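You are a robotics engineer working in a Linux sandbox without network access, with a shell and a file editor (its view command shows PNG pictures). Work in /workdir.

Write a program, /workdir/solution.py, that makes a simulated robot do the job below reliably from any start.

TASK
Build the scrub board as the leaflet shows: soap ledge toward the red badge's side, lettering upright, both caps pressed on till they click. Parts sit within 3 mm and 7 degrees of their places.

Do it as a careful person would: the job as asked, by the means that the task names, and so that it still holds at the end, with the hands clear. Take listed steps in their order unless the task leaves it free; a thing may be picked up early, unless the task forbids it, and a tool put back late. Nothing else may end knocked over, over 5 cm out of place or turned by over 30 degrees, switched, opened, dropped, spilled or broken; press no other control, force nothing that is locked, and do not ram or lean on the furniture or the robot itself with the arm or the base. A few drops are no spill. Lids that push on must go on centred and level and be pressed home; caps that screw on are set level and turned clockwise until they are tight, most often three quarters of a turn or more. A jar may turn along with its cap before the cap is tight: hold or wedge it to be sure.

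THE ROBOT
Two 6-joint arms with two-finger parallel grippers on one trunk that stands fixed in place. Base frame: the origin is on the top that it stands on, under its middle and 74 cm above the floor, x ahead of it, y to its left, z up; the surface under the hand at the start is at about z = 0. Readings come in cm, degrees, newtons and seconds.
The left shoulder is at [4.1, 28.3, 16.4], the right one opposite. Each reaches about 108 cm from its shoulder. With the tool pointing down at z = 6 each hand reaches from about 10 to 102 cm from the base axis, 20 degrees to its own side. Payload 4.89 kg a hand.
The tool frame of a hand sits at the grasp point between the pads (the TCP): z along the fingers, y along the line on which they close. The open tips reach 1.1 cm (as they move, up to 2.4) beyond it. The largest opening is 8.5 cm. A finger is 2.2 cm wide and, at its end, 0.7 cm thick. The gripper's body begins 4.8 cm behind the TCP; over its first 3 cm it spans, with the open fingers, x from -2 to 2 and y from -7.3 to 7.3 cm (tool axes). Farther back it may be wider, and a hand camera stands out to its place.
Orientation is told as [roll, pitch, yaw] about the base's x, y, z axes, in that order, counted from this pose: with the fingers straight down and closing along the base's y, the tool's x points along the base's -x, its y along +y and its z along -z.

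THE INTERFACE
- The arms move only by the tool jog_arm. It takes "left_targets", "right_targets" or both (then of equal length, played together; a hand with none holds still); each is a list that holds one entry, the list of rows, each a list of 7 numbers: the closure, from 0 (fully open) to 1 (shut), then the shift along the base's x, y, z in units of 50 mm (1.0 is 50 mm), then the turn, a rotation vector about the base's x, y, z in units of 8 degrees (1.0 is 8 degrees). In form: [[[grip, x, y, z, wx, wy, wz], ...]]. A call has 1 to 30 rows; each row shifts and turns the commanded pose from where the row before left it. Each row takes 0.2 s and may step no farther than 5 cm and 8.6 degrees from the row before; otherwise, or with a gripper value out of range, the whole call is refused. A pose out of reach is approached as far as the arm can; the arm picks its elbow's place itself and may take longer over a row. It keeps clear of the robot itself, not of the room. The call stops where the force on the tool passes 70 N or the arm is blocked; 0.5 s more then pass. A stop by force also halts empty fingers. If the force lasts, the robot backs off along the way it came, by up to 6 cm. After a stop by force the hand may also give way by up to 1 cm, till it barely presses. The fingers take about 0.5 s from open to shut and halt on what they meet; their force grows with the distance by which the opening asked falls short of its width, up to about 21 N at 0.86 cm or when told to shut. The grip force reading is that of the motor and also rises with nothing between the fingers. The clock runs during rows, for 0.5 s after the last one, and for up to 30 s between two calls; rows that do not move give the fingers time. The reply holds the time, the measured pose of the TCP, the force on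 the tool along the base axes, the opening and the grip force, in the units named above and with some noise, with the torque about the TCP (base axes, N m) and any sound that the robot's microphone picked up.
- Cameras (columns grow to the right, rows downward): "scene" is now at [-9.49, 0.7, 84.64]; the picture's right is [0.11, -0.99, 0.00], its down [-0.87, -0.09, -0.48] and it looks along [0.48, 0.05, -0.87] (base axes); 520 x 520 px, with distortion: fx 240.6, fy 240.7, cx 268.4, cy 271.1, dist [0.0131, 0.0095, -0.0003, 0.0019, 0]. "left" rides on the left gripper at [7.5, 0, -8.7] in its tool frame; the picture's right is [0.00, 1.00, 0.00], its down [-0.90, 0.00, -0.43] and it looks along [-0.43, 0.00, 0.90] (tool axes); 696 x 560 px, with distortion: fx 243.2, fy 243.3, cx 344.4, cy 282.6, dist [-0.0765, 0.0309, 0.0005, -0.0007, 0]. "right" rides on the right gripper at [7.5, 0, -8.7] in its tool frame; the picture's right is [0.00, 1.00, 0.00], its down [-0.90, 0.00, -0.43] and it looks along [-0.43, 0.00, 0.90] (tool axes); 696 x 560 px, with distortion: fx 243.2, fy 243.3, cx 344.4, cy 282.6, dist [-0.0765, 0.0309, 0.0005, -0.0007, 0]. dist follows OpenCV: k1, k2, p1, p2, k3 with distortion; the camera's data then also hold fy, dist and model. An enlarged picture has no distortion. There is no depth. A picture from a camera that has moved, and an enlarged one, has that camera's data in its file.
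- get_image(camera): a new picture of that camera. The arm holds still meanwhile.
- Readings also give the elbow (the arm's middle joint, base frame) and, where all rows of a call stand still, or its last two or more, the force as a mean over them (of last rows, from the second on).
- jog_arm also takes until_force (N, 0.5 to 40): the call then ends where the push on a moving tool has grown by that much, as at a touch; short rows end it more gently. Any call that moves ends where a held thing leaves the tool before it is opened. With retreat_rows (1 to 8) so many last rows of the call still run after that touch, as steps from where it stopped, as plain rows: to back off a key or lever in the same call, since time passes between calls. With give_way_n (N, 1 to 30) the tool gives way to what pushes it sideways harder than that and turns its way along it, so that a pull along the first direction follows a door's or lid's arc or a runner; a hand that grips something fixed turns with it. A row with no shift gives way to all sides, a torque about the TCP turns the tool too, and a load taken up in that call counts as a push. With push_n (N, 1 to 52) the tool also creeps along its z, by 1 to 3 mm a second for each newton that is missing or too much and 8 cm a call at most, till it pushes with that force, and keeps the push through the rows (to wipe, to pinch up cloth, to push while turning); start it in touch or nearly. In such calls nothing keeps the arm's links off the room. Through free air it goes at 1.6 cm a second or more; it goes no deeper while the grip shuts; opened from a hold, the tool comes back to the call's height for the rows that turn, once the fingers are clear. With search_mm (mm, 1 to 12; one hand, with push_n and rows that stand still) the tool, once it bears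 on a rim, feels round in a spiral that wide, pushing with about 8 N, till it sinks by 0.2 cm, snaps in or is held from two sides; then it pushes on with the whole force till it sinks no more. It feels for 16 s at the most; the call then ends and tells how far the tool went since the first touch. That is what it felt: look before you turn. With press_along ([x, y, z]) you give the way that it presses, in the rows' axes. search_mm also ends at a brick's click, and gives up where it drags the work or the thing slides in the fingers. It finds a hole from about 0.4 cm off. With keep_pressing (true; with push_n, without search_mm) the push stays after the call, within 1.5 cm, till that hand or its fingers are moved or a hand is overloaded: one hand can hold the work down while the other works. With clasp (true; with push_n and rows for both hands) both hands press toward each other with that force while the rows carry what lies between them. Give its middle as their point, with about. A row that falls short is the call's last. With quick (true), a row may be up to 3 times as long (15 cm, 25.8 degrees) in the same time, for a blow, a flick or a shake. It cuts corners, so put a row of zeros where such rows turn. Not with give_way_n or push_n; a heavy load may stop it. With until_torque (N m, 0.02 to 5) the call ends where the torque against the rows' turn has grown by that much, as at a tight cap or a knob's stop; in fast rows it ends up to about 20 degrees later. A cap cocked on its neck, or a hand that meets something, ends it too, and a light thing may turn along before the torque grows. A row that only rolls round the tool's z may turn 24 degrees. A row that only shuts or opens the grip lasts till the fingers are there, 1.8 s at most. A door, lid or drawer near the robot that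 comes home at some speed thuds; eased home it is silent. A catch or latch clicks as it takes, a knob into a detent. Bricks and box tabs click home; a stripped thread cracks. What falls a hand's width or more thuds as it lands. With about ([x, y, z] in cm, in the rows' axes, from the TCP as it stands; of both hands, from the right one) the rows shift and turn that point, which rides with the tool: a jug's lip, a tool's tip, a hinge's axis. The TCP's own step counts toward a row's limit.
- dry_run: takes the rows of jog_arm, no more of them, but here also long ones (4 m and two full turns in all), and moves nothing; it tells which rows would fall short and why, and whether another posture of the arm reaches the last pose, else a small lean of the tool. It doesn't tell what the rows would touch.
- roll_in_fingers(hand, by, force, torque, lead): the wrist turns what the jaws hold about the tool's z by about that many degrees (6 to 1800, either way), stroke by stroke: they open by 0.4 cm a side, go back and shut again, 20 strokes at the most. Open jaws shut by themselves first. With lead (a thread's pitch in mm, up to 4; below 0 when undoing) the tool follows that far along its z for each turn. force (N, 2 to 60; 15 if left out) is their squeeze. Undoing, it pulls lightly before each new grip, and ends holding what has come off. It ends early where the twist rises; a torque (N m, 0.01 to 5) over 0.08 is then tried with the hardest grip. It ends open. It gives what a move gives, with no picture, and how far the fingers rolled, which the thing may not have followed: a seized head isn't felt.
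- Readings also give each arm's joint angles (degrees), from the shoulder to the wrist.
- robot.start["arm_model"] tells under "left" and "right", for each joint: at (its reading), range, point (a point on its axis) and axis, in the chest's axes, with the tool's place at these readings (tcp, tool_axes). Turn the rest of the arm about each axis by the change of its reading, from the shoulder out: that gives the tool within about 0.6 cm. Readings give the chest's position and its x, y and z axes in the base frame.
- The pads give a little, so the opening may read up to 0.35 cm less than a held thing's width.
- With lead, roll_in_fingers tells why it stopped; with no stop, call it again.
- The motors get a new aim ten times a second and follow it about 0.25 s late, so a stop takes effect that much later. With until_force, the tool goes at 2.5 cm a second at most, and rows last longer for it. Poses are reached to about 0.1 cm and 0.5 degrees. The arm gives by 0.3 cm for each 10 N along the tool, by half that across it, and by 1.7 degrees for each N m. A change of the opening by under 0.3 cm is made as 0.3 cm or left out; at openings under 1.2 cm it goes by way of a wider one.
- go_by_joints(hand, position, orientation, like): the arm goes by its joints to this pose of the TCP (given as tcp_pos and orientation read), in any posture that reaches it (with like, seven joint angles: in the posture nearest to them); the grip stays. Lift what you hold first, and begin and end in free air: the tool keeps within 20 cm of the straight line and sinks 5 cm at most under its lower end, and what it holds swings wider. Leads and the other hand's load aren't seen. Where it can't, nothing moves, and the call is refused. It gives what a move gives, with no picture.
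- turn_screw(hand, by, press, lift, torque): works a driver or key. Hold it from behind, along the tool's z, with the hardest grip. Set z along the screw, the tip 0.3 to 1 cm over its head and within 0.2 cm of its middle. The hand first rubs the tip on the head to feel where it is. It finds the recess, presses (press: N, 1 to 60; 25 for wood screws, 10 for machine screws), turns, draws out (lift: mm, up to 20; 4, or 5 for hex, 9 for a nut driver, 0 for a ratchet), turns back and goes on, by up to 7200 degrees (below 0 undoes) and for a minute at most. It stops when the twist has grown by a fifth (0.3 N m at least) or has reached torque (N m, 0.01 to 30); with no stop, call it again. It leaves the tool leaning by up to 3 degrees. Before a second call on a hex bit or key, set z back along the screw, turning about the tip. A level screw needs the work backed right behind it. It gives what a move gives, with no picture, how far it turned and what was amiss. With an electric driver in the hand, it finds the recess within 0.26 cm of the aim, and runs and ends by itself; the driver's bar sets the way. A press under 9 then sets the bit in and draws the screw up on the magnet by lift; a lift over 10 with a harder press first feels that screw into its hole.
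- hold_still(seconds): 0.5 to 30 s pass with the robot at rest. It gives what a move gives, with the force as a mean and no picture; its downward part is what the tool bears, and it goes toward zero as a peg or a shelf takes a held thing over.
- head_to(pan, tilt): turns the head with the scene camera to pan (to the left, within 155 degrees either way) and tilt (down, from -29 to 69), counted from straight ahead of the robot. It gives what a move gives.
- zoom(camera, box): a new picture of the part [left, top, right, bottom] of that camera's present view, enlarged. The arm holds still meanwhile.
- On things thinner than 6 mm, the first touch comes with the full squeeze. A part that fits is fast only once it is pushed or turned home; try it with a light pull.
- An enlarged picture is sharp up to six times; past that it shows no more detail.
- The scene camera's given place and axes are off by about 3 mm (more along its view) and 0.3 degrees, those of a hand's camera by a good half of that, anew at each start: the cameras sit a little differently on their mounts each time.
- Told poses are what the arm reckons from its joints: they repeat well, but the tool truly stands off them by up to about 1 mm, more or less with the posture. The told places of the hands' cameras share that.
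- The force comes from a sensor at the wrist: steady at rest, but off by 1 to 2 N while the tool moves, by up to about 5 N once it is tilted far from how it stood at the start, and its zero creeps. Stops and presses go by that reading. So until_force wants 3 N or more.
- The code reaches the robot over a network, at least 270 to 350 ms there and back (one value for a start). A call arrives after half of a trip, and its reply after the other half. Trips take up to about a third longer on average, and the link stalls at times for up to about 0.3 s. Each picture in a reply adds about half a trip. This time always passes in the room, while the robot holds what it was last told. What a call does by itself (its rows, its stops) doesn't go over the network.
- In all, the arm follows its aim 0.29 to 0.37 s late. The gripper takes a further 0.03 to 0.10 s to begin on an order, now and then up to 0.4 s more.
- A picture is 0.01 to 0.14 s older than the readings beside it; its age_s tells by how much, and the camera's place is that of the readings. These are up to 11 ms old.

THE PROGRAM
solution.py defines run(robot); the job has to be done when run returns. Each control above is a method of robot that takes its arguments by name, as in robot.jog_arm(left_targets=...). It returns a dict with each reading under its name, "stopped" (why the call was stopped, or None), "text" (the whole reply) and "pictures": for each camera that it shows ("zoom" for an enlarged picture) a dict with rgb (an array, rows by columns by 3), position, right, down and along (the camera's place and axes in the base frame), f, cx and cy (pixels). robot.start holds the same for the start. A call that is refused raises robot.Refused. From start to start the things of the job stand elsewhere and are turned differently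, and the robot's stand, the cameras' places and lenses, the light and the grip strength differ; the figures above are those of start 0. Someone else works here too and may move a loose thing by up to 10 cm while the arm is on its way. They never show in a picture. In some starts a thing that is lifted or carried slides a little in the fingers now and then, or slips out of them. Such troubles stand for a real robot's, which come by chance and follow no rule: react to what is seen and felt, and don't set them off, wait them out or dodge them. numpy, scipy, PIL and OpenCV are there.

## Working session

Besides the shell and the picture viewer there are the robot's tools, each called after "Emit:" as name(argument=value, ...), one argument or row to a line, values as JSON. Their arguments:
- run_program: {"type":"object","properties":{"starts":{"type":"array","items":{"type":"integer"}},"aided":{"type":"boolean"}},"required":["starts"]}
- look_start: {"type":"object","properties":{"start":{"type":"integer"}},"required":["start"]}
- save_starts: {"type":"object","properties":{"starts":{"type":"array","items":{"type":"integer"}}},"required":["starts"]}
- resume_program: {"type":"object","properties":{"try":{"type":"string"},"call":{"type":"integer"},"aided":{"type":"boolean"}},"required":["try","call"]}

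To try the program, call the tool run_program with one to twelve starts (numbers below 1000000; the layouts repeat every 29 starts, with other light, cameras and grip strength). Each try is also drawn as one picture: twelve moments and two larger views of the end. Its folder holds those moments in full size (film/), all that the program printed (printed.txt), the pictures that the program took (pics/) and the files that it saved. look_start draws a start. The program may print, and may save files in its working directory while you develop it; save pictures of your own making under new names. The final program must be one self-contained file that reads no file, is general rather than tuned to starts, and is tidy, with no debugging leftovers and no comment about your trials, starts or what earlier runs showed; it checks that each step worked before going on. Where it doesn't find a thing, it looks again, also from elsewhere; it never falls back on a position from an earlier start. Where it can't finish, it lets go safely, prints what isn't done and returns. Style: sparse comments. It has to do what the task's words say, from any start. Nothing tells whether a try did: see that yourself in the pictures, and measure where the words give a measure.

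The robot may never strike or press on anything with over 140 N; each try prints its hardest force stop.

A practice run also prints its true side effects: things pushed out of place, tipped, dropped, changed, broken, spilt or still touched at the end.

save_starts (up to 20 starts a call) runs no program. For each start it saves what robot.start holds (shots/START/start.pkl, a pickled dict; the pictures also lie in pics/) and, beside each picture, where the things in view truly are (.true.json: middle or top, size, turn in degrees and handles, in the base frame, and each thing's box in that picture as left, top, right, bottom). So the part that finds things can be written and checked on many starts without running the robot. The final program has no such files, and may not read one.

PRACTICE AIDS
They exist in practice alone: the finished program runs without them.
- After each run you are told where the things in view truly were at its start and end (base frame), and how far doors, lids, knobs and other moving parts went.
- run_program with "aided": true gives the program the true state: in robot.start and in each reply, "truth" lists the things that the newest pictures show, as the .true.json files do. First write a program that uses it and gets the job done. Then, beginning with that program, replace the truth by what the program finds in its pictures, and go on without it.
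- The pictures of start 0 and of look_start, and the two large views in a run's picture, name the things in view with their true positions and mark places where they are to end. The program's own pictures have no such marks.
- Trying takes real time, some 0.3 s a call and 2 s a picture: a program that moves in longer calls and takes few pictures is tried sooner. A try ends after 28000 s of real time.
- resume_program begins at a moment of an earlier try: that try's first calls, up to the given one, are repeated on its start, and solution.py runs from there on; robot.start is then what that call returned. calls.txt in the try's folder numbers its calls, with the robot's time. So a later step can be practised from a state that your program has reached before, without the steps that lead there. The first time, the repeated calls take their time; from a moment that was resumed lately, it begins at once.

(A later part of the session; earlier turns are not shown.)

```bash
cd /workdir && cat src/a_base.py src/b_shapes.py
```

```text
"""Builds the scrub board: 4 zinc slats, 3 wooden slats, soap ledge, head panel, crown rail, 2 caps.

Lengths are in cm and angles in degrees. A pose is a 4 x 4 matrix in the base frame.
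"""
import collections
import contextlib
import copy
import functools
import itertools
import math

import cv2
import numpy as np
from scipy.spatial.transform import Rotation

X, Y, Z = np.eye(3)


# ---------------------------------------------------------------- geometry

def unit(v):
    return np.asarray(v, float) / (np.linalg.norm(v) + 1e-12)


def pose(place=(0, 0, 0), axes=None):
    T = np.eye(4)
    T[:3, 3] = place
    if axes is not None:
        T[:3, :3] = axes
    return T


def shift(x=0.0, y=0.0, z=0.0):
    return pose((x, y, z))


def turn(axis, angle):
    return pose(axes=Rotation.from_rotvec(np.asarray(axis, float) * angle, degrees=True).as_matrix())


def inv(T):
    return pose(-T[:3, :3].T @ T[:3, 3], T[:3, :3].T)


def apply(T, points):
    return np.asarray(points, float) @ T[:3, :3].T + T[:3, 3]


def rotvec(A, B):
    """The turn about the base axes that leads from pose A to pose B."""
    return Rotation.from_matrix(B[:3, :3] @ A[:3, :3].T).as_rotvec(degrees=True)


def angle(u, v):
    return math.degrees(math.acos(np.clip(unit(u) @ unit(v), -1, 1)))


def distance(A, B):
    return float(np.linalg.norm(A[:3, 3] - B[:3, 3]))


def at_height(T, z):
    return pose((T[0, 3], T[1, 3], z), T[:3, :3])


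def flat(x, y, z, yaw):
    return shift(x, y, z) @ turn(Z, yaw)


def heading(T):
    return math.degrees(math.atan2(T[1, 0], T[0, 0]))


def axes_from(z, x):
    z = unit(z)
    x = unit(x - z * (x @ z))
    return np.column_stack([x, np.cross(z, x), z])


def box(x0, x1, y0, y1, z0, z1):
    return np.array([sorted((x0, x1)), sorted((y0, y1)), sorted((z0, z1))], float).T


def box_distance(points, boxes):
    """Signed distance of each point from the nearest box."""
    q = np.abs(points[:, None] - boxes.mean(1)) - (boxes[:, 1] - boxes[:, 0]) / 2
    return (np.linalg.norm(np.maximum(q, 0), axis=-1) + np.minimum(q.max(-1), 0)).min(1)


def box_surface(b, step):
    grids = [np.linspace(lo, hi, max(2, math.ceil((hi - lo) / step) + 1)) for lo, hi in b.T]
    points = np.stack(np.meshgrid(*grids, indexing='ij'), -1).reshape(-1, 3)
    return points[box_distance(points, b[None]) > -1e-6]


def hidden_by(points, eye, boxes, grow):
    """Which points the boxes hide from the eye."""
    d = (eye - points + 1e-9)[:, None]
    t0, t1 = (boxes[:, 0] - grow - points[:, None]) / d, (boxes[:, 1] + grow - points[:, None]) / d
    near, far = np.minimum(t0, t1).max(-1), np.maximum(t0, t1).min(-1)
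    return ((near < far) & (far > 0) & (near < 1)).any(1)


def grid(xs, ys, zs):
    return np.stack(np.meshgrid(xs, ys, zs, indexing='ij'), -1).reshape(-1, 3).astype(float)


def between(A, B, share):
    return pose(A[:3, 3] + (B - A)[:3, 3] * share, turn(rotvec(A, B), share)[:3, :3] @ A[:3, :3])


def straight(A, B, step=4.0, swing=8.0):
    n = max(1, math.ceil(distance(A, B) / step), math.ceil(np.linalg.norm(rotvec(A, B)) / swing))
    return [between(A, B, k / n) for k in range(1, n + 1)]


# ---------------------------------------------------------------- the arms

DOWN = turn(Y, 180)
TRAVEL_Z = 33.5
FULL_OPENING = 8.5
WRIST_BACK = 24.2
LONGEST_REACH = 66.5  # of the wrist: keeps the elbow high, and the hand able to rise straight to the height of travel
UPPER_ARM, MOVING, WRIST = slice(0, 18), slice(8, None), slice(34, None)


def upright_tool(x, y, z, yaw=0.0):
    return flat(x, y, z, yaw) @ DOWN


def camera_pose(picture):
    return pose(picture['position'], np.column_stack([picture[k] for k in ('right', 'down', 'along')]))


def tip_reach(opening):
    return 2.5 - 1.4 * (max(opening - 2.0, 0) / 6.5) ** 2


def hand_boxes(opening):
    """Boxes that enclose the hand, in its tool frame: fingers first, then body, camera and side box."""
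    g, tip = opening / 2, tip_reach(opening)
    boxes = []
    for s in (-1, 1):
        boxes += [box(-1.1, 1.1, s * g, s * (g + 0.7), tip - 3.8, tip),
                  box(-0.9, 0.9, s * (g + 0.6), s * (g + 1.3), tip - 4.4, tip - 0.6),
                  box(-1.95, 1.95, s * g, s * (g + 3.2), -5.0, tip - 4.0),
                  box(-1.5, 1.5, s * (g + 2), s * min(g + 4.8, 7.4), -9.5, tip - 6.0),
                  box(-1.5, 1.5, s * 3, s * 7.1, -9.5, -5.6)]
    return np.array(boxes + [box(-2, 2, -4.3, 4.3, -8, -4.7), box(-3.8, 3.8, -3.8, 3.8, -15, -7.8),
                             box(-5.3, -3, -1.65, 1.65, -12, -8.15), box(3.5, 9.8, -1.3, 1.3, -11.9, -8.1)])


class Arm:
    """One arm with its elbow up: where its links lie for a tool pose, and routes between poses."""

    def __init__(self, name, start):
        self.name = name
        self.side = 1 if name == 'left' else -1
        self.base = np.add(start['arm_model'][name]['point'][0], start['chest position'])
        self.home = upright_tool(self.base[0] + 32, self.base[1] + 3 * self.side, TRAVEL_Z)
        self.held = self.source = None
        self.closure, self.width, self.spheres = 0.0, 0.0, self.links(self.home)
        self.read(start)
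        self.aim = self.tool
        self.picture = start['pictures'][name]
        self.mount = inv(self.tool) @ camera_pose(self.picture)
        self.camera_fix, self.grey = np.zeros(6), None

    def read(self, reply):
        axes = Rotation.from_euler('xyz', reply[self.name + '_orientation'], degrees=True).as_matrix()
        self.tool = pose(reply[self.name + '_tcp_pos'], axes @ DOWN[:3, :3])
        self.opening = reply[self.name + '_grip_width']
        links = self.links(self.tool)
        if links is not None:
            self.spheres = links

    def load(self):
        return self.held.at(self.tool @ self.held.T)

    def wrist(self, place, z):
        """The wrist's middle, the normal of the arm's plane and the axis of the second wrist joint."""
        middle = place - WRIST_BACK * z
        v = middle[:2] - self.base[:2]
        radius = np.linalg.norm(v)
        if radius < 15:
            return None
        a = math.atan2(v[1], v[0]) + self.side * math.asin(13.4 / radius)
        normal = np.array([-math.sin(a), math.cos(a), 0])
        axis = np.cross(z, normal)
        return (middle, normal, unit(axis)) if np.linalg.norm(axis) > 0.4 else None

    def twist(self, T):
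        wrist = self.wrist(T[:3, 3], T[:3, 2])
        return None if wrist is None else math.degrees(math.atan2(wrist[2] @ -T[:3, 1], wrist[2] @ -T[:3, 0]))

    def links(self, T):
        """Spheres (x, y, z, radius) along the links from the shoulder out, or None out of reach."""
        wrist = self.wrist(T[:3, 3], T[:3, 2])
        if wrist is None or abs(self.twist(T)) > 171:
            return None
        middle, normal, axis = wrist
        ahead, inward = np.cross(normal, Z), -self.side * normal
        second = middle - 10 * axis
        first = second - 12.7 * inward
        r, h = (first - self.base) @ ahead, first[2] - self.base[2]
        span = math.hypot(r, h)
        if not 12.5 < span < 79.5 or r > LONGEST_REACH:
            return None
        a = math.atan2(h, r) + math.acos((span ** 2 + 42.5 ** 2 - 39.2 ** 2) / (85 * span))
        if a > math.radians(170):
            return None
        elbow = self.base + 42.5 * (math.cos(a) * ahead + math.sin(a) * Z)
        chain = [(self.base - 16 * Z, self.base + 2 * Z, 7.0, 4), (self.base, self.base + 15 * inward, 6.2, 4),
                 (self.base + 13.8 * inward, elbow + 13.8 * inward, 5.6, 10), (elbow + 15 * inward, elbow, 6.2, 4),
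                 (elbow, first, 4.6, 12), (first - 2 * inward, second, 4.4, 6), (second, middle, 4.4, 4),
                 (middle - 2 * T[:3, 2], middle + 8 * T[:3, 2], 4.2, 5)]
        return np.vstack([np.column_stack([np.linspace(p, q, n), np.full(n, size)]) for p, q, size, n in chain])

    def route(self, A, B):
        """Poses from A to B round the arm's base, with the last joint kept off its limit."""
        twists = self.twist(A), self.twist(B)
        if None in twists:
            return None
        ends = [T[:3, 3] - self.base for T in (A, B)]
        polar = [np.array([math.hypot(*v[:2]), math.atan2(v[1], v[0]), v[2]]) for v in ends]
        lean = Rotation.align_vectors([B[:3, 2]], [A[:3, 2]])[0].as_rotvec(degrees=True)
        for n in (1, 2, 3, 4, 6, 8, 11, 14, 18, 23, 30, 38, 48, 60):
            path = [A]
            for s in np.arange(1, n + 1) / n:
                r, a, h = polar[0] + s * (polar[1] - polar[0])
                place = self.base + (r * math.cos(a), r * math.sin(a), h)
                z = turn(lean, s)[:3, :3] @ A[:3, 2]
                wrist = self.wrist(place, z)
                if wrist is None:
                    return None
                path.append(pose(place, axes_from(z, -wrist[2])) @ turn(Z, -twists[0] - s * (twists[1] - twists[0])))
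                if distance(*path[-2:]) > 4.2 or np.linalg.norm(rotvec(*path[-2:])) > 8.2:
                    break
            else:
                return path[1:]
        return None


# ---------------------------------------------------------------- shapes

def edge(p, q, first, second, sharp=True, step=0.5, least=4):
    """Points along an edge: place, direction, the normals of its two faces, and whether it is sharp."""
    p, q = np.array(p, float), np.array(q, float)
    n = int(np.clip(np.linalg.norm(q - p) / step, least, 24))
    places = p + np.outer((np.arange(n) + 0.5) / n, q - p)
    return np.hstack([places, np.tile([*unit(q - p), *first, *second, sharp], (n, 1))])


def box_edges(boxes):
    edges = []
    for b, k, i, j in itertools.product(boxes, range(3), (0, 1), (0, 1)):
        a, c = (k + 1) % 3, (k + 2) % 3
        p, q = b.copy()
        p[a] = q[a] = b[i, a]
        p[c] = q[c] = b[j, c]
        first, second = np.eye(3)[a] * (2 * i - 1), np.eye(3)[c] * (2 * j - 1)
        e = edge(p, q, first, second)
        beside = [box_distance(e[:, :3] + 0.02 * d, boxes) for d in (first - second, second - first)]
        edges.append(e[np.minimum(*beside) > 0])
    return edges


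def painted(x, y, z0, z1):
    """A rectangle on the upright face at y."""
    corners, normal = grid([-x, x], [y], [z0, z1])[[0, 1, 3, 2]], Y * np.sign(y)
    return np.vstack([edge(p, q, normal, normal) for p, q in zip(corners, np.roll(corners, -1, 0))])


def turned(profile, x=0.0, sharp=False, n=24):
    """Edges of a round body about z, from its outline as (radius, z) going up."""
    edges = []
    slopes = [unit((b[1] - a[1], a[0] - b[0])) for a, b in zip(profile, profile[1:])]
    for a in np.arange(n) * 2 * np.pi / n:
        out, before, after = (np.array([math.cos(t), math.sin(t), 0]) for t in a + np.array([0, -1, 1]) * np.pi / n)
        points = [x * X + r * out + z * Z for r, z in profile]
        for k, (s, c) in enumerate(slopes):
            if s > 0.1:
                edges.append(edge(*points[k:k + 2], s * before + c * Z, s * after + c * Z, False, 0.3, 2))
            if k:
                below = slopes[k - 1][0] * out + slopes[k - 1][1] * Z
                edges.append([[*points[k], *np.cross(Z, out), *below, *(s * out + c * Z), sharp]])
    return np.vstack(edges)


class Shape:
    """Boxes that enclose a thing, and the edges by which it is found. x is its length and z its up."""

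    def __init__(self, solid=(), marks=(), envelope=(), filling=()):
        self.drawn, self.marks = np.reshape(solid, (-1, 2, 3)), marks
        self.solid = np.reshape([*solid, *filling], (-1, 2, 3))
        self.boxes = np.array([*self.solid, *envelope])
        self.bounds = np.array([self.boxes[:, 0].min(0), self.boxes[:, 1].max(0)])

    def edges(self):
        return np.vstack([*box_edges(self.drawn), *self.marks])

    def skin(self):
        points = np.vstack([box_surface(b, 0.8) for b in self.boxes])
        return points[box_distance(points, self.boxes) > -0.05]


@functools.cache
def hand_shape(opening):
    return Shape(envelope=hand_boxes(opening))


def centred(x, y, z):
    return box(-x, x, -y, y, -z, z)


def slat_shape(face, rib):
    return Shape([centred(8, 0.27, 1), centred(7.3, face, 1), centred(7.3, 0.65, rib)])


@functools.cache
def frame_shape(steps_done):
    solid, marks, dowels = [box(-8.12, 8.12, -1.2, 1.2, 1.3, BAR_TOP)], [], []
    for s in (-1, 1):
        solid += [box(s * 8.12, s * 10.21, -1.2, 1.2, 1.25, POST_TOP), box(s * 7.22, s * 10.39, -6.2, 6.2, 0, 1.25)]
        for t in (-1, 1):
            solid += [box(s * 7.41, s * 8.12, t * 0.34, t * 1.2, 1.25, POST_TOP - 0.6),
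                      box(s * 7.41, s * 8.12, t * 0.55, t * 1.2, POST_TOP - 0.6, POST_TOP)]
        dowels.append(box(s * DOWEL - 0.5, s * DOWEL + 0.5, -0.5, 0.5, POST_TOP, DOWEL_TOP))
        marks.append(turned([(0.5, POST_TOP), (0.5, DOWEL_TOP - 0.25), (0.33, DOWEL_TOP), (0, DOWEL_TOP)], s * DOWEL))
    filling = [b + seat for kind, seat in STEPS[:steps_done] for b in SHAPES[kind].boxes]
    return Shape(solid, marks, dowels, filling)


def panel_shape():
    border = [painted(x, y, -z, z) for y in (-0.6, 0.6) for x, z in ((6.87, 1.8), (6.68, 1.61))]
    return Shape([centred(8, 0.27, 2.2), centred(7.3, 0.6, 2.2)], border)


def rail_shape():
    holes = np.vstack([turned([(0.7, 0.7), (0.6, 0.7), (0, 0.7)], s * DOWEL, True, 16) for s in (-1, 1)])
    return Shape([centred(10.8, 1.5, 0.7)], [holes, holes * np.append(np.tile([1, 1, -1], 4), 1)])


BOARD_TOP, BAR_TOP, POST_TOP, DOWEL_TOP, DOWEL = 0.9, 3.5, 23.55, 26.2, 9.17
CAP_OUTLINE = [(0, -1.05), (1.1, -1.05), (1.1, 0.55), (0.5, 1.05), (0, 1.05)]
PEGS = [box(x - 0.5, x + 0.5, y - 0.4, y + 0.4, BOARD_TOP, 1.8) for x in (-28.1, -16.3) for y in (10, 12)]
SHAPES = {
    'zinc': slat_shape(0.53, 0.68),
    'wood': slat_shape(0.44, 0.5),
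    'ledge': Shape([box(-8, 8, -0.27, 0.27, -0.7, 0.65), box(-7.28, 7.28, -2.98, 0.62, -0.7, 0.65),
                    box(-7.28, 7.28, -2.98, -2.6, -0.7, 1.2)]),
    'panel': panel_shape(),
    'rail': rail_shape(),
    'cap': Shape(marks=[turned(CAP_OUTLINE, n=32)], envelope=[centred(1.1, 1.1, 1.05)]),
    'board': Shape([box(-32, 32, -13.47, 13.47, 0, 0.8)], envelope=[box(-32, 32, -13.5, 13.5, 0.8, BOARD_TOP), *PEGS]),
    'leaflet': Shape(marks=[painted(21, -0.01, 0, 30)], envelope=[box(-21, 21, 0, 17, 0, 30)]),
}
RIMMED_CAP = Shape(marks=[turned(CAP_OUTLINE, sharp=True, n=32)], envelope=SHAPES['cap'].boxes)

# The leaflet's steps, with each part's seat in the frame. The badge is on the frame's -y side.
STEPS = [*(('zinc', (0, 0, z)) for z in (4.5, 6.5, 8.5, 10.5)), *(('wood', (0, 0, z)) for z in (12.5, 14.5, 16.5)),
         ('ledge', (0, 0, 18.2)), ('panel', (0, 0, 21.05)), ('rail', (0, 0, 24.25)),
         ('cap', (DOWEL, 0, 26.0)), ('cap', (-DOWEL, 0, 26.0))]


class Thing:
    def __init__(self, kind, T, shape=None):
        self.kind, self.T, self.shape, self.score = kind, T, shape or SHAPES[kind], 0.0

    def at(self, T):
        return Thing(self.kind, T, self.shape)

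    @property
    def place(self):
        return apply(self.T, self.shape.bounds.mean(0))

    @property
    def corners(self):
        return apply(self.T, grid(*self.shape.bounds.T))

    def gap(self, points):
        return box_distance(apply(inv(self.T), points), self.shape.boxes)

    def is_clear_of(self, points, margin):
        local = apply(inv(self.T), points)
        near = box_distance(local, self.shape.bounds[None]) < margin
        return not near.any() or (box_distance(local[near], self.shape.boxes)
                                  >= np.broadcast_to(margin, near.shape)[near]).all()
```

```bash
cd /workdir && cat src/c_vision.py && sed -n 1,200p src/d_find.py
```

```text
# ---------------------------------------------------------------- pictures

CAMERA_DOUBT = np.array([0.2, 0.2, 0.3, 0.2, 0.2, 0.2])


def nudge(change):
    return pose(change[:3], Rotation.from_rotvec(change[3:], degrees=True).as_matrix())


class View:
    """A picture of a hand's camera, or one that is only planned, with the robot's parts that hide things in it."""

    def __init__(self, picture, told, arm, tool, blockers, spheres):
        self.rgb, self.told = np.asarray(picture['rgb']), told
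        self.focal = np.array([picture['f'], picture.get('fy', picture['f'])])
        self.middle = np.array([picture['cx'], picture['cy']])
        self.lens = picture.get('dist', np.zeros(5))
        self.arm, self.tool, self.blockers, self.spheres = arm, tool, blockers, spheres
        self.correct()

    def soft(self):
        return cv2.GaussianBlur(self.rgb.astype(np.float32), (0, 0), 0.6)

    def correct(self):
        fix = nudge((self.arm.camera_fix.reshape(2, 3) @ self.tool[:3, :3].T).ravel())
        self.eye, self.axes = self.told[:3, 3] + fix[:3, 3], fix[:3, :3] @ self.told[:3, :3]

    def project(self, points):
        p = (points - self.eye) @ self.axes
        x, y = np.clip(p[:, :2] / np.maximum(p[:, 2:], 0.01), -3, 3).T
        k1, k2, p1, p2, k3 = self.lens
        r = np.minimum(x * x + y * y, 3.5)
        s = 1 + r * (k1 + r * (k2 + r * k3))
        return self.middle + self.focal * np.column_stack([x * s + 2 * p1 * x * y + p2 * (r + 2 * x * x),
                                                           y * s + 2 * p2 * x * y + p1 * (r + 2 * y * y)])

    def sees(self, points, things=()):
        pixels = self.project(points)
        seen = ((pixels > 3) & (pixels < np.array(self.rgb.shape[1::-1]) - 4)).all(1)
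        seen &= (points - self.eye) @ self.axes[:, 2] > 1
        for thing in (*self.blockers, *things):
            back = inv(thing.T)
            seen[seen] = ~hidden_by(apply(back, points[seen]), apply(back, self.eye), thing.shape.boxes, 0.03)
        rays, centres = points[seen] - self.eye, self.spheres[:, :3] - self.eye
        lengths = np.linalg.norm(rays, axis=1, keepdims=True)
        along = rays @ centres.T / lengths
        inside = (centres ** 2).sum(1) - along ** 2 < (self.spheres[:, 3] + 1) ** 2
        seen[seen] = ~((along > 0) & (along < lengths) & inside).any(1)
        return seen


def sample(image, pixels):
    maps = pixels.astype(np.float32).reshape(len(pixels), -1, 2)
    values = cv2.remap(image, maps, None, cv2.INTER_LINEAR, borderMode=cv2.BORDER_REPLICATE)
    return values.reshape(*pixels.shape[:-1], -1)


def visible_edges(thing, view, others):
    e, eye = thing.shape.edges, apply(inv(thing.T), view.eye)
    rays = eye - e[:, :3]
    rays /= np.linalg.norm(rays, axis=1, keepdims=True)
    first, second = (rays * e[:, 6:9]).sum(1) > 0, (rays * e[:, 9:12]).sum(1) > 0
    e = e[((first != second) | (first & (e[:, 12] > 0))) & (np.abs((rays * e[:, 3:6]).sum(1)) < 0.97)]
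    e = e[~hidden_by(e[:, :3], eye, thing.shape.solid, -0.02)]
    return e[view.sees(apply(thing.T, e[:, :3]), others)]


def edge_profiles(view, T, edges, reach, camera_reach=0.0):
    """For each edge point: how its pixel moves with the thing and with the camera, how far it may be off,
    and the picture's slope in steps of a pixel across the edge."""
    points = apply(T, edges[:, :3])
    pixels = view.project(points)
    along = view.project(points + 0.02 * edges[:, 3:6] @ T[:3, :3].T) - pixels
    along /= np.linalg.norm(along, axis=1, keepdims=True) + 1e-12
    across = along[:, ::-1] * (1, -1)
    moves = np.column_stack([((view.project(points + 0.01 * a) - pixels) * across).sum(1) * 100 for a in (X, Y, Z)])
    by_thing, by_camera = (np.hstack([moves @ axes, np.radians(np.cross(points - centre, moves) @ axes)])
                           for centre, axes in ((T[:3, 3], T[:3, :3]), (view.eye, -view.tool[:3, :3])))
    spread = np.clip(np.linalg.norm(np.hstack([by_thing * reach, by_camera * camera_reach]), axis=1), 1.0, 25)
    n = math.ceil(2 * spread.max()) + 2
    spots = pixels[:, None] + np.arange(-n, n + 1)[:, None] * across[:, None]
    profile = sum(sample(view.soft, spots + k * along[:, None]) for k in (-1.2, 0, 1.2)) / 3
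    profile /= profile.mean(1, keepdims=True) + 16
    return by_thing, by_camera, spread, np.linalg.norm(profile[:, 2:] - profile[:, :-2], axis=2) / 2


def peaks(slope):
    """The strength of each peak of the slopes, and its offset from their middle."""
    before, here, after = slope[:, :-2], slope[:, 1:-1], slope[:, 2:]
    strength = np.where((here >= before) & (here > after), here ** 2 / (here ** 2 + 0.035 ** 2), 0)
    fine = 0.5 * (before - after) / np.minimum(before - 2 * here + after, -1e-6) * (strength > 0)
    return strength, np.arange(here.shape[1]) - here.shape[1] // 2 + fine


def balance(edges):
    """Weights by which the few edges across a thing count as much as those along it."""
    along = np.abs(edges[:, 3]) > 0.9
    return np.where(along, 0.5 / (along.mean() + 0.1), 0.5 / (1.1 - along.mean()))


def search(thing, doubt, views, others):
    """Tries all shifts and turns within the doubt, two at a time, and keeps those that meet the most edges."""
    tables = []
    for v in views:
        edges = visible_edges(thing, v, others)
        if len(edges) > 5:
            jacobian, _, spread, slope = edge_profiles(v, thing.T, edges, doubt)
            width = 2 * math.ceil(np.median(spread) / 5) + 1
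            near = cv2.dilate(np.float32(peaks(slope)[0]), np.ones((1, width - 2 or 1)))
            near = cv2.GaussianBlur(near, (0, 0), width / 4, sigmaY=0.01)
            tables.append((jacobian * doubt, near * balance(edges)[:, None]))
    best, steps = np.zeros(6), grid(*[np.linspace(-2, 2, 17)] * 2, [0])[:, :2]
    for pair in ((1, 5), (0, 2), (1, 3), (2, 4), (1, 5), (0, 4)):
        tries = np.tile(best, (len(steps), 1))
        tries[:, pair] = steps
        votes = -0.004 * (tries ** 2).sum(1) * sum(len(j) for j, _ in tables)
        for jacobian, near in tables:
            columns = np.clip(np.rint(jacobian @ tries.T).astype(int) + near.shape[1] // 2, 0, near.shape[1] - 1)
            votes += np.take_along_axis(near, columns, 1).sum(0)
        best = tries[votes.argmax()]
    thing.T = thing.T @ nudge(best * doubt)


def adjust(things, doubts, views, others=(), arms=(), shares=(1, 0.7, 0.5, 0.35, 0.2, 0.1, 0.05, 0)):
    """Moves the things, and the cameras of these arms, till the edges lie on those in the views.
    A doubt tells how far off a thing may be, along and about its own axes."""
    doubt = np.array(list(doubts) + [CAMERA_DOUBT] * len(arms), float)
    change = np.array([np.zeros(6)] * len(things) + [arm.camera_fix for arm in arms])
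    starts = [t.T for t in things]
    for k, share in enumerate(shares):
        if k % 3 == 0:
            seen = [(i, v, visible_edges(t, v, [o for o in (*others, *things) if o is not t and o.kind != 'board']))
                    for i, t in enumerate(things) for v in views]
        rows = []
        for i, v, e in seen:
            if len(e) > 5:
                by_thing, by_camera, spread, slope = edge_profiles(v, things[i].T, e, share * doubt[i],
                                                                   share * CAMERA_DOUBT * (v.arm in arms))
                strength, offset = peaks(slope)
                best = np.arange(len(e)), (strength * np.exp(-0.5 * (offset / spread[:, None]) ** 2)).argmax(1)
                jacobian = np.zeros((len(e), *doubt.shape))
                jacobian[:, i] = by_thing
                if v.arm in arms:
                    jacobian[:, len(things) + arms.index(v.arm)] = by_camera
                rows.append((np.full(len(e), i), balance(e), jacobian.reshape(len(e), -1), spread, offset[best],
                             strength[best]))
        if not rows:
            return
        owner, worth, jacobian, spread, offset, strength = map(np.concatenate, zip(*rows))
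        rest = offset
        for tight in (1, 0.6, 0.4):
            weighted = jacobian.T * strength / ((tight * spread) ** 2 + rest ** 2) / 4
            step = np.linalg.solve(weighted @ jacobian + np.diag(doubt.ravel() ** -2),
                                   weighted @ offset - (change / doubt ** 2).ravel())
            rest = offset - jacobian @ step
        change += step.reshape(-1, 6)
        for t, start, c in zip(things, starts, change):
            t.T = start @ nudge(c)
        for arm, c in zip(arms, change[len(things):]):
            arm.camera_fix = c.copy()
        for v in views if arms else ():
            v.correct()
    for i, t in enumerate(things):
        agreement = (worth * strength * np.exp(-0.5 * (rest / 0.9) ** 2))[owner == i]
        t.score = float(agreement.sum() / (worth[owner == i].sum() + 5))


def fit(guess, doubt, views, others=()):
    thing, doubt = guess.at(guess.T), np.array(doubt, float)
    search(thing, doubt, views, others)
    adjust([thing], [doubt], views, others, shares=(0.3, 0.2, 0.12, 0.06, 0))
    return thing


# ---------------------------------------------------------------- finding things

SURE = 0.62
CELL = 0.25
MAP_X, MAP_Y = np.arange(-10, 78, CELL), np.arange(-64, 62, CELL)
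MAP = grid(MAP_X, MAP_Y, [0]).reshape(len(MAP_X), len(MAP_Y), 3)


def ramp(values, low, high):
    return np.clip((values - low) / (high - low), 0, 1)


def table_colour(views):
    """The colour of the commonest hue on the ground."""
    points = MAP[::6, ::6].reshape(-1, 3)
    colours = np.vstack([sample(v.soft, v.project(points[v.sees(points)])) for v in views])
    hues, common = np.diff(np.log(colours + 4)), slice(None)
    for reach in (0.15, 0.08, 0.05, 0.05):
        common = np.linalg.norm(hues - np.median(hues[common], 0), axis=1) < reach
    return np.median(colours[common], 0)


def tints(view, points):
    """Red over green, green over blue and brightness, as logarithms and against the grey table."""
    pixels = view.project(points.reshape(-1, 3)).reshape(*points.shape[:-1], 2)
    r, g, b = np.moveaxis(np.log(sample(view.soft, pixels) + 4) - np.log(view.arm.grey + 4), -1, 0)
    return r - g, g - b, g


COLOURS = {
    'board': lambda rg, gb, light: ramp(rg + gb, 0.3, 0.45),
    'dark': lambda rg, gb, light: ramp(rg + gb, 0.35, 0.2) * ramp(rg + gb, -0.4, -0.2) * ramp(light, 0.0, -0.4),
    'white': lambda rg, gb, light: ramp(abs(rg + gb), 0.2, 0.1) * ramp(light, -0.15, 0.5),
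    'zinc': lambda rg, gb, light: ramp(gb, 0.27, 0.12) * ramp(rg, 0.23, 0.1) * ramp(rg + gb, -0.35, -0.15),
    'panel': lambda rg, gb, light: ramp(gb, 0.26, 0.16) * ramp(rg + gb, -0.1, 0.03) * ramp(light, -1.2, -0.7),
    'wood': lambda rg, gb, light: ramp(rg - gb, 0.0, 0.07) * ramp(rg + gb, 0.13, 0.27) * ramp(rg - gb, 0.36, 0.22),
    'ledge': lambda rg, gb, light: ramp(rg + gb, -0.2, -0.45),
    'rail': lambda rg, gb, light: ramp(gb, -0.06, 0.02) * ramp(rg, 0.25, 0.16) * ramp(light, -1.1, -0.6),
    'table': lambda rg, gb, light: ramp(abs(rg) + abs(gb), 0.15, 0.08) * ramp(abs(light + 0.1), 0.8, 0.6),
    'cap': lambda rg, gb, light: ramp(rg - gb, 0.25, 0.45),
}


def floor_height(board, points):
    local = np.abs(apply(inv(board.T), points))
    return BOARD_TOP * ((local[..., 0] < 32) & (local[..., 1] < 13.5))


class Chart:
    """The views laid over each other on a surface of the given heights."""

    def __init__(self, views, heights, others=()):
        self.layers = []
        points = MAP + np.multiply.outer(heights, Z)
        for v in views:
            coarse = points[2::4, 2::4]
            rays = v.eye - coarse
            seen = v.sees(coarse.reshape(-1, 3), others).reshape(coarse.shape[:2])
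            weight = cv2.erode(np.uint8(seen), np.ones((2, 2))) * rays[..., 2] ** 3 / np.linalg.norm(rays, axis=2) ** 5
            weight = cv2.resize(weight, MAP.shape[1::-1], interpolation=cv2.INTER_NEAREST)
            tint = tints(v, points)
            levels = np.uint8(np.clip(np.dstack(tint) * (200, 200, 80) + 128, 0, 255))
            odd = levels - cv2.medianBlur(levels, 37).astype(np.float32)
            ribs = cv2.blur(np.abs(tint[2] - cv2.GaussianBlur(tint[2], (0, 0), 1.5)), (3, 3))
            standing_out = ramp(np.linalg.norm(odd, axis=2), 4, 16)
            cues = dict(dark=standing_out, panel=standing_out * ramp(tint[2], -0.9, -0.3), zinc=ramp(ribs, 0.01, 0.035),
                        rail=ramp(odd[..., 2], 2, 12) * ramp(tint[2], -0.8, 0.0))
            self.layers.append((weight, tint, cues))
        self.total = sum(layer[0] for layer in self.layers) + 1e-9

    def evidence(self, colour):
        """Where the colour is. Greys count where they stand out or are ribbed, and pale wood where it is brighter."""
        return np.float32(sum(weight * COLOURS[colour](*tint) * cues.get(colour, 1)
                              for weight, tint, cues in self.layers) / self.total)


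def best_places(evidence, inside, around, yaws, count):
    """Where the evidence fills the patches inside, but none of those around: (score, x, y, yaw), best first."""
    def mean_over(image, b):
        size = np.maximum(np.rint(np.ptp(b, axis=0) / CELL), 1).astype(int)
        centre = np.rint(b.mean(0) / CELL).astype(int)
        return np.roll(cv2.blur(image, (size[1], size[0])), -centre[:2], (0, 1))

    side, scores = int(np.hypot(*evidence.shape)), []
    for yaw in yaws:
        warp = cv2.getRotationMatrix2D((evidence.shape[1] / 2, evidence.shape[0] / 2), -float(yaw), 1)
        warp[:, 2] += (side - np.array(evidence.shape[::-1])) / 2
        image = cv2.warpAffine(evidence, warp, (side, side))
        fill = sum(mean_over(image, b) for b in inside) / len(inside)
        rims = [mean_over(image, b) for b in around]
        score = fill - (functools.reduce(np.maximum, rims) + sum(rims) / len(rims)) / 2
        scores.append(cv2.warpAffine(score, warp, evidence.shape[::-1], flags=cv2.WARP_INVERSE_MAP | cv2.INTER_LINEAR))
    best, which, places = np.max(scores, 0), np.argmax(scores, 0), []
    tops = np.argwhere((best >= cv2.dilate(best, np.ones((7, 7)))) & (best > 0.08))
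    for i, j in sorted(tops, key=lambda p: -best[tuple(p)]):
        x, y = MAP_X[i], MAP_Y[j]
        if all(box_distance(apply(inv(flat(a, b, 0, c)), [[x, y, 0]]), np.array(inside)) > 0.5
               for _, a, b, c in places):
            places.append((best[i, j], x, y, yaws[which[i, j]]))
        if len(places) == count:
            break
    return places


def rim(x, y, ends, sides):
    return ([patch(s * x, s * (x + ends), -y, y) for s in (-1, 1)]
            + [patch(-x, x, s * y, s * (y + sides)) for s in (-1, 1)])


def patch(x0, x1, y0, y1):
    return box(x0, x1, y0, y1, -9, 9)


def colour_share(colour, points, views, others=()):
    """How much of what is seen at these points has the colour."""
    seen = [(v, points[v.sees(points, others)]) for v in views]
    values = [COLOURS[colour](*tints(v, p)) for v, p in seen if len(p)]
    return float(np.concatenate(values).mean()) if values else 0.0


def best_of(things):
    return max(things, key=lambda t: t.score, default=None)


def find_board(views):
    places = best_places(Chart(views, BOARD_TOP).evidence('board'), [patch(-32, 32, -13.5, 13.5)],
                         rim(32, 13.5, 3, 3), np.arange(-135, -45, 2), 1)
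    return best_of(fit(Thing('board', flat(x, y, 0, yaw)), (0.5, 0.5, 0.01, 0.01, 0.01, 1), views)
                   for _, x, y, yaw in places)


def find_wall(views, board):
    """The x of the back wall, whose foot is the darkest line behind the board."""
    x, y = board.place[:2]
    xs, line = x + np.arange(36, 41, 0.1), grid([x + 28], y + np.arange(5, 45), [0])
    seen = [(v, line[v.sees(line), 1]) for v in views]
    light = np.hstack([tints(v, grid(xs, ys, [0]))[2].reshape(len(xs), -1) for v, ys in seen if len(ys)])
    return xs[np.median(light - light.mean(0), axis=1).argmin()]


def find_frame(shape, views, board):
    """Finds the frame by its dark feet. Which side has the badge is left open."""
    feet = [patch(s * 7.2, s * 10.4, -6.2, 6.2) for s in (-1, 1)]
    around = rim(10.6, 6.4, 1.5, 1.5) + [patch(-7, 7, -6.2, 6.2)]
    chart = Chart(views, floor_height(board, MAP) + 1.0)
    fits = []
    for _, x, y, yaw in best_places(chart.evidence('dark'), feet, around, np.arange(0, 180, 3), 4):
        T = flat(x, y, 0, yaw)
        a, b = floor_height(board, apply(T, [[-8.8, 0, 0], [8.8, 0, 0]]))
        T = at_height(T, (a + b) / 2) @ turn(Y, math.degrees((a - b) / 17.6))
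        first = fit(Thing('frame', T, shape), (0.4, 0.4, 0.15, 0.7, 0.7, 2.5), views)
        fits.append(fit(first, (0.2, 0.2, 0.1, 0.7, 0.7, 1), views))
    return best_of(fits)


def find_leaflet(views, board):
    evidence = Chart(views, 0.0).evidence('white')
    evidence[board.gap(MAP.reshape(-1, 3)).reshape(evidence.shape) < 1] = np.percentile(evidence, 70)
    around = [patch(-21, 0, -1.2, 0), patch(0, 21, -1.2, 0), patch(-26, -22, 0, 2), patch(22, 26, 0, 2)]
    places = best_places(evidence, [patch(-21, 21, 0, 2)], around, np.arange(-120, -60, 2), 5)
    first = [fit(Thing('leaflet', flat(x, y, 0.45, yaw) @ turn(X, -30)), (1.5, 0.5, 0.1, 0.4, 0.1, 1.5), views)
             for _, x, y, yaw in places]
    return best_of(fit(t, (0.4, 0.2, 0.2, 0.5, 0.1, 0.5), views) for t in first)


def resting(kind, x, y, yaw, roll, board, supports=()):
    """A long part as it comes to rest at this place, perhaps over the board's edge or on one of the supports."""
    body = turn(X, roll) @ shift(*-SHAPES[kind].bounds.mean(0))
    lows = np.vstack([grid(np.linspace(*b[:, 0], 33), np.linspace(*b[:, 1], 4), [b[:, 2].min()])
                      for b in apply(body, SHAPES[kind].solid)])
    ground = apply(flat(x, y, 0, yaw), lows * (1, 1, 0))
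    floor = floor_height(board, ground)
    for thing, z in itertools.product([t for t in supports if t.gap(ground).min() < 2], np.arange(0.5, 4, 0.15)):
        floor = np.maximum(floor, z * (thing.gap(ground + z * Z) < 0.05))
    slopes = grid(np.linspace(-0.3, 0.3, 61), np.linspace(-0.4, 0.4, 21), [0])
    heights = (floor - lows[:, 2] - slopes @ lows.T).max(1)
    k = np.argmin(heights + 0.02 * np.abs(slopes).sum(1))
    return Thing(kind, flat(x, y, heights[k], yaw) @ pose(axes=axes_from(Z - slopes[k], X)) @ body)


# For each way that a long part can lie: its width and half height on the chart, and its rolls about its length.
LIES = {
    'zinc': [(1.8, 1.1, (0,)), (2.6, 1.1, (90,))],
    'wood': [(1.8, 1.1, (0, 90))],
    'ledge': [(3.6, 1.1, (0, 180, 90, -90))],
    'panel': [(2.2, 2.6, (0,)), (4.4, 1.1, (90,))],
    'rail': [(3.0, 1.1, (0, 90))],
}
PROPS = ((0, 0), (-6, 0), (6, 0), (-12, 0), (12, 0), (0, 1.3), (0, 2.4))  # tilt, lift


def body_points(thing):
    reach = max(thing.shape.bounds[1, 0] - 1.5, 0.4)
    return thing.place + np.outer(np.linspace(-reach, reach, 15), thing.T[:3, 0])


def nearest_views(views, place, others, count=4):
    points = np.array(place) + grid([-3, 0, 3], [-3, 0, 3], [0])
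```

```bash
cd /workdir && sed -n 200,400p src/d_find.py
```

```text
    points = np.array(place) + grid([-3, 0, 3], [-3, 0, 3], [0])
    worth = [v.sees(points, others).sum() * v.focal[0] / np.linalg.norm(v.eye - place) ** 2 for v in views]
    return [views[i] for i in np.argsort(worth)[::-1][:count] if worth[i] > 0]


def bar_guesses(kind, T, roll, board, others, tilt=0, lift=0):
    """The part at rest on the ground and on what lies there, or else tilted or lifted by something unknown."""
    low, high = (resting(kind, *T[:2, 3], heading(T), roll, board, supports) for supports in ((), others))
    if tilt:
        height = low.T[2, 3] - 0.3 + SHAPES[kind].bounds[1, 0] * math.sin(math.radians(abs(tilt)))
        return [low.at(flat(*low.T[:2, 3], height, heading(T)) @ turn(Y, tilt) @ turn(X, roll))]
    return [t.at(shift(z=lift) @ t.T) for t in (low, high)[:1 + (distance(low.T, high.T) > 0.15)]]


def fit_bar(kind, x, y, yaw, rolls, views, board, others, thorough=False):
    """The best fit of a long part near this place. Fits at rest count for more, those that cut the frame for less."""
    def note(thing, penalty):
        depth = max((-t.gap(apply(thing.T, thing.shape.skin)).min() for t in others if t.kind == 'frame'), default=0)
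        thing.score -= penalty + 0.15 * ramp(depth, 0.3, 0.5)
        tries.append(thing)

    tries, flips = [], (0, 180) if kind == 'ledge' else (0,)
    for (tilt, lift), aside in itertools.product(PROPS, (0, -0.8, 0.8)) if thorough else [((0, 0), 0)]:
        if tries and best_of(tries).score > (SURE - 0.04 if tilt or lift else 0.72):
            break
        for roll, flip in itertools.product(rolls, flips):
            spot = flat(x, y, 0, yaw + flip) @ shift(y=aside)
            for guess in bar_guesses(kind, spot, roll, board, others, tilt, lift):
                free = fit(guess, (0.7, 0.35, 0.35, 4, 1, 2), views, others)
                free = fit(free, (0.25, 0.15, 0.2, 5, 1, 0.7), views, others)
                note(free, 0.06 if tilt or lift else 0.04)
                for still in bar_guesses(kind, flat(*free.place, heading(free.T)), roll, board, others):
                    note(fit(still, (0.2, 0.15, 0.08, 0.3, 0.2, 0.5), views, others), 0)
    thing = best_of(tries)
    rises = 0, np.abs(thing.T[2, 1:3]) @ np.ptp(thing.shape.bounds, axis=0)[1:] / 2  # its middle and its top
    thing.score *= ramp(max(colour_share(kind, body_points(thing) + z * Z, views, others) for z in rises), 0.1, 0.5)
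    return thing


def find_bars(kind, count, views, board, others, charts, blanks):
    """Likely places of the long parts of one kind, best first. Blanks are where a close look has shown none."""
    def places(margin):
        for width, height, rolls in LIES[kind]:
            evidence = charts(height).evidence(kind) * free
            inside = [patch(-half + 0.3, half - 0.3, -width / 2, width / 2)]
            around = rim(half + margin + 0.1, width / 2 + margin, 3, 1)
            yield from ((*p, rolls) for p in best_places(evidence, inside, around, np.arange(0, 180, 4), count + 9))

    half, found, free = SHAPES[kind].bounds[1, 0], [], free_cells(others)
    for arm in {v.arm for v in views}:
        free *= np.linalg.norm((MAP - arm.base)[..., :2], axis=2) > 10
    for _, x, y, yaw, rolls in (p for margin in (0.3, 1.0) for p in sorted(places(margin), reverse=True)):
        found.append(fit_bar(kind, x, y, yaw, rolls, nearest_views(views, (x, y, 1), others), board, others))
        if any(t.kind == kind and t.gap(body_points(found[-1])).mean() < 0.7 for t in blanks):
            found[-1].score *= 0.6
        if sum(t.score > SURE for t in distinct(found)) >= count:
            break
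    return [t for t in distinct(found) if t.score > 0.25]


def free_cells(things):
    coarse = MAP[1::2, 1::2].reshape(-1, 3) + 1.5 * Z
    free = np.min([t.gap(coarse) for t in things], 0).reshape(len(MAP_X) // 2, -1) > 0.7
    return np.kron(free, np.ones((2, 2), 'f'))


def distinct(things):
    things = sorted(things, key=lambda t: -t.score)
    return [t for i, t in enumerate(things) if all(o.gap(body_points(t)).mean() > 0.7 for o in things[:i])]


def find_caps(views, others, charts):
    """Red spots of a cap's size, best first."""
    evidence = charts(1.1).evidence('cap') * free_cells(others)
    caps = []
    for score, x, y, _ in best_places(evidence, [patch(-0.8, 0.8, -0.8, 0.8)], rim(1.8, 1.8, 1, 1), [0], 4):
        caps.append(Thing('cap', shift(x, y, 1.5)))
        caps[-1].score = score
    return [t for t in distinct(caps) if t.score > 0.25]


def caps_on(frame, views):
    """A red spot of a cap's size that lies on the frame or against its feet, off the dowels."""
    spots = np.vstack([grid(np.arange(-x, x, 0.4), np.arange(-y, y, 0.4), np.arange(low, high, 0.4))
                       for x, y, low, high in ((11.6, 7.4, 1.1, 4), (11, 3, 4, 28))])
    spots = apply(frame.T, spots[np.hypot(abs(spots[:, 0]) - DOWEL, spots[:, 1]) > 1.6])
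    spots = spots[np.minimum(frame.gap(spots) - 0.8, 1.4 - frame.gap(spots - 0.2 * Z)) > 0]
    seen = np.array([v.sees(spots, [frame]) for v in views])
    red = (seen * [COLOURS['cap'](*tints(v, spots)) for v in views]).sum(0) / (seen.sum(0) + 1)
    cap = Thing('cap', pose(spots[red.argmax()]))
    cap.score = 0.5
    return [cap] if red.max() > 0.7 else []


def wrong_end(cap, views, others):
    """From 0 to 1, how much the views show a dark hole in this cap's top, or none in its open end."""
    def redness(view, points):
        red_over_green, _, green = tints(view, apply(cap.T, points))
        return red_over_green + green

    wrong = [0.0]
    for view, end in itertools.product(views, (-1, 1)):
        middle = grid([-0.15, 0.15], [-0.15, 0.15], [1.05 * end])
        if angle(end * cap.T[:3, 2], view.eye - cap.place) < 55 and view.sees(apply(cap.T, middle), others).all():
            body = np.percentile(redness(view, grid(*[np.linspace(-0.7, 0.7, 5)] * 3)), 70)
            dark = ramp(body - redness(view, middle).mean(), 0.25, 0.6)
            wrong.append(dark if end > 0 else 1 - dark)
    return max(wrong)


def fit_cap(place, views, board, others):
    """The best fit of a cap near this place: upright, on its side, on its bevel or upside down."""
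    nearby = place + grid(*[np.linspace(-2, 2, 21)] * 2, np.linspace(-1, 1, 11))
    seen = [v.sees(nearby, others) for v in views]
    red = np.prod([np.where(s, COLOURS['cap'](*tints(v, nearby)), 1) for v, s in zip(views, seen)], 0) * np.any(seen, 0)
    if red.sum() < 100:
        return Thing('cap', pose(place))
    middle, tries = red @ nearby / red.sum(), []
    for tilt, yaw in [(0, 0), (180, 0), *itertools.product((30, 90, 140), range(0, 360, 45))]:
        thing = Thing('cap', flat(*middle, yaw) @ turn(Y, tilt))
        adjust([thing], [(0.25, 0.25, 0.25, 12, 12, 0.01)], views, others)
        singles = [thing.at(thing.T) for _ in views]
        for single, view in zip(singles, views):
            adjust([single], [(0.08, 0.08, 0.08, 1, 1, 0.01)], [view], others, shares=(1, 0.5, 0.2, 0))
        rim_points = apply(thing.T, thing.shape.edges[:, :3])
        afloat = abs((rim_points[:, 2] - floor_height(board, rim_points)).min())
        thing.score = (np.mean([t.score for t in singles if t.score] or 0)
                       - 0.12 * ramp(afloat, 0.15, 0.45) - 0.25 * wrong_end(thing, views, others))
        tries.append(thing)
    return best_of(tries)


def fit_held_cap(cap, tool, views, others):
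    """Places a cap in the fingers by its rims, and judges that by its outline."""
    T = pose(cap.place, axes_from(cap.T[:3, 2], np.cross(tool[:3, 1], cap.T[:3, 2])))
    rims = fit(Thing('cap', T, RIMMED_CAP), (0.14, 0.03, 0.14, 0.4, 2.4, 0.4), views, others)
    return fit(cap.at(rims.T), (0.02, 0.02, 0.02, 0.2, 0.2, 0.2), views, others)


def fit_held_bar(bar, tool, views, others):
    """Places a long part in the fingers, in which it may have slid or swung."""
    closing = np.abs(tool[:3, 1] @ bar.T[:3, :3])
    doubt = np.hstack([0.03 + 0.2 * (1 - closing), 0.4 + 2 * closing])
    seen = fit(bar, doubt, views, others)
    if seen.score > SURE:
        return seen
    wider = doubt * (1 + 1.5 * (doubt == doubt[:3].max()))
    swung = best_of(fit(bar.at(tool @ turn(Y, a) @ inv(tool) @ bar.T), wider, views, others) for a in range(-30, 31, 6))
    return swung if swung.score > seen.score + 0.04 else seen


def lettering_up(panel, views, others):
    """Above 0 where the lettering reads upright along the panel's z, below 0 where it is upside down."""
    blanks = np.vstack([grid([-0.4, -0.3, -0.2, 0.93, 1.03, 1.13], [-0.66], np.linspace(-0.4, 0.4, 7)),
                        grid([-2.55, -2.43, -2.3, -1.75, -1.63, -1.5], [-0.66], np.linspace(-0.15, 0.4, 7))])
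    total = 0.0
    for view, face in itertools.product(views, (panel.T, panel.T @ turn(Z, 180))):
        clear, inked = apply(face, blanks), apply(face @ turn(Y, 180), blanks)
        seen = view.sees(clear, [panel, *others]) & view.sees(inked, [panel, *others])
        if seen.any():
            total += (tints(view, clear[seen])[2] - tints(view, inked[seen])[2]).sum() / len(blanks)
    return total


def shows_seated(view, frame, kind, seat):
    """Whether the view shows the top of such a part at this seat, by its edges and its colour.
    A cap need only be on its dowel."""
    shape, T = SHAPES[kind], frame.T @ shift(*seat)
    if kind == 'cap':
        return colour_share(kind, apply(T, grid([-0.4, 0.4], [-0.4, 0.4], [0.4, 0.7, 1])), [view], [frame]) > 0.7
    upper = shape.edges[(abs(shape.edges[:, 3]) > 0.9) & (shape.edges[:, 2] > 0.3)]
    guess = Thing(kind, T, Shape(marks=[upper], filling=shape.solid))
    seen = fit(guess, (0.01, 0.05, 0.07, 1, 0.2, 0.2), [view], [frame])
    top = apply(seen.T, grid(np.linspace(-0.7, 0.7, 13), [0], [1]) * shape.bounds[1])
    coloured = kind in ('panel', 'rail') or colour_share(kind, top, [view], [frame]) > 0.5
    return coloured and seen.score > 0.45
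```

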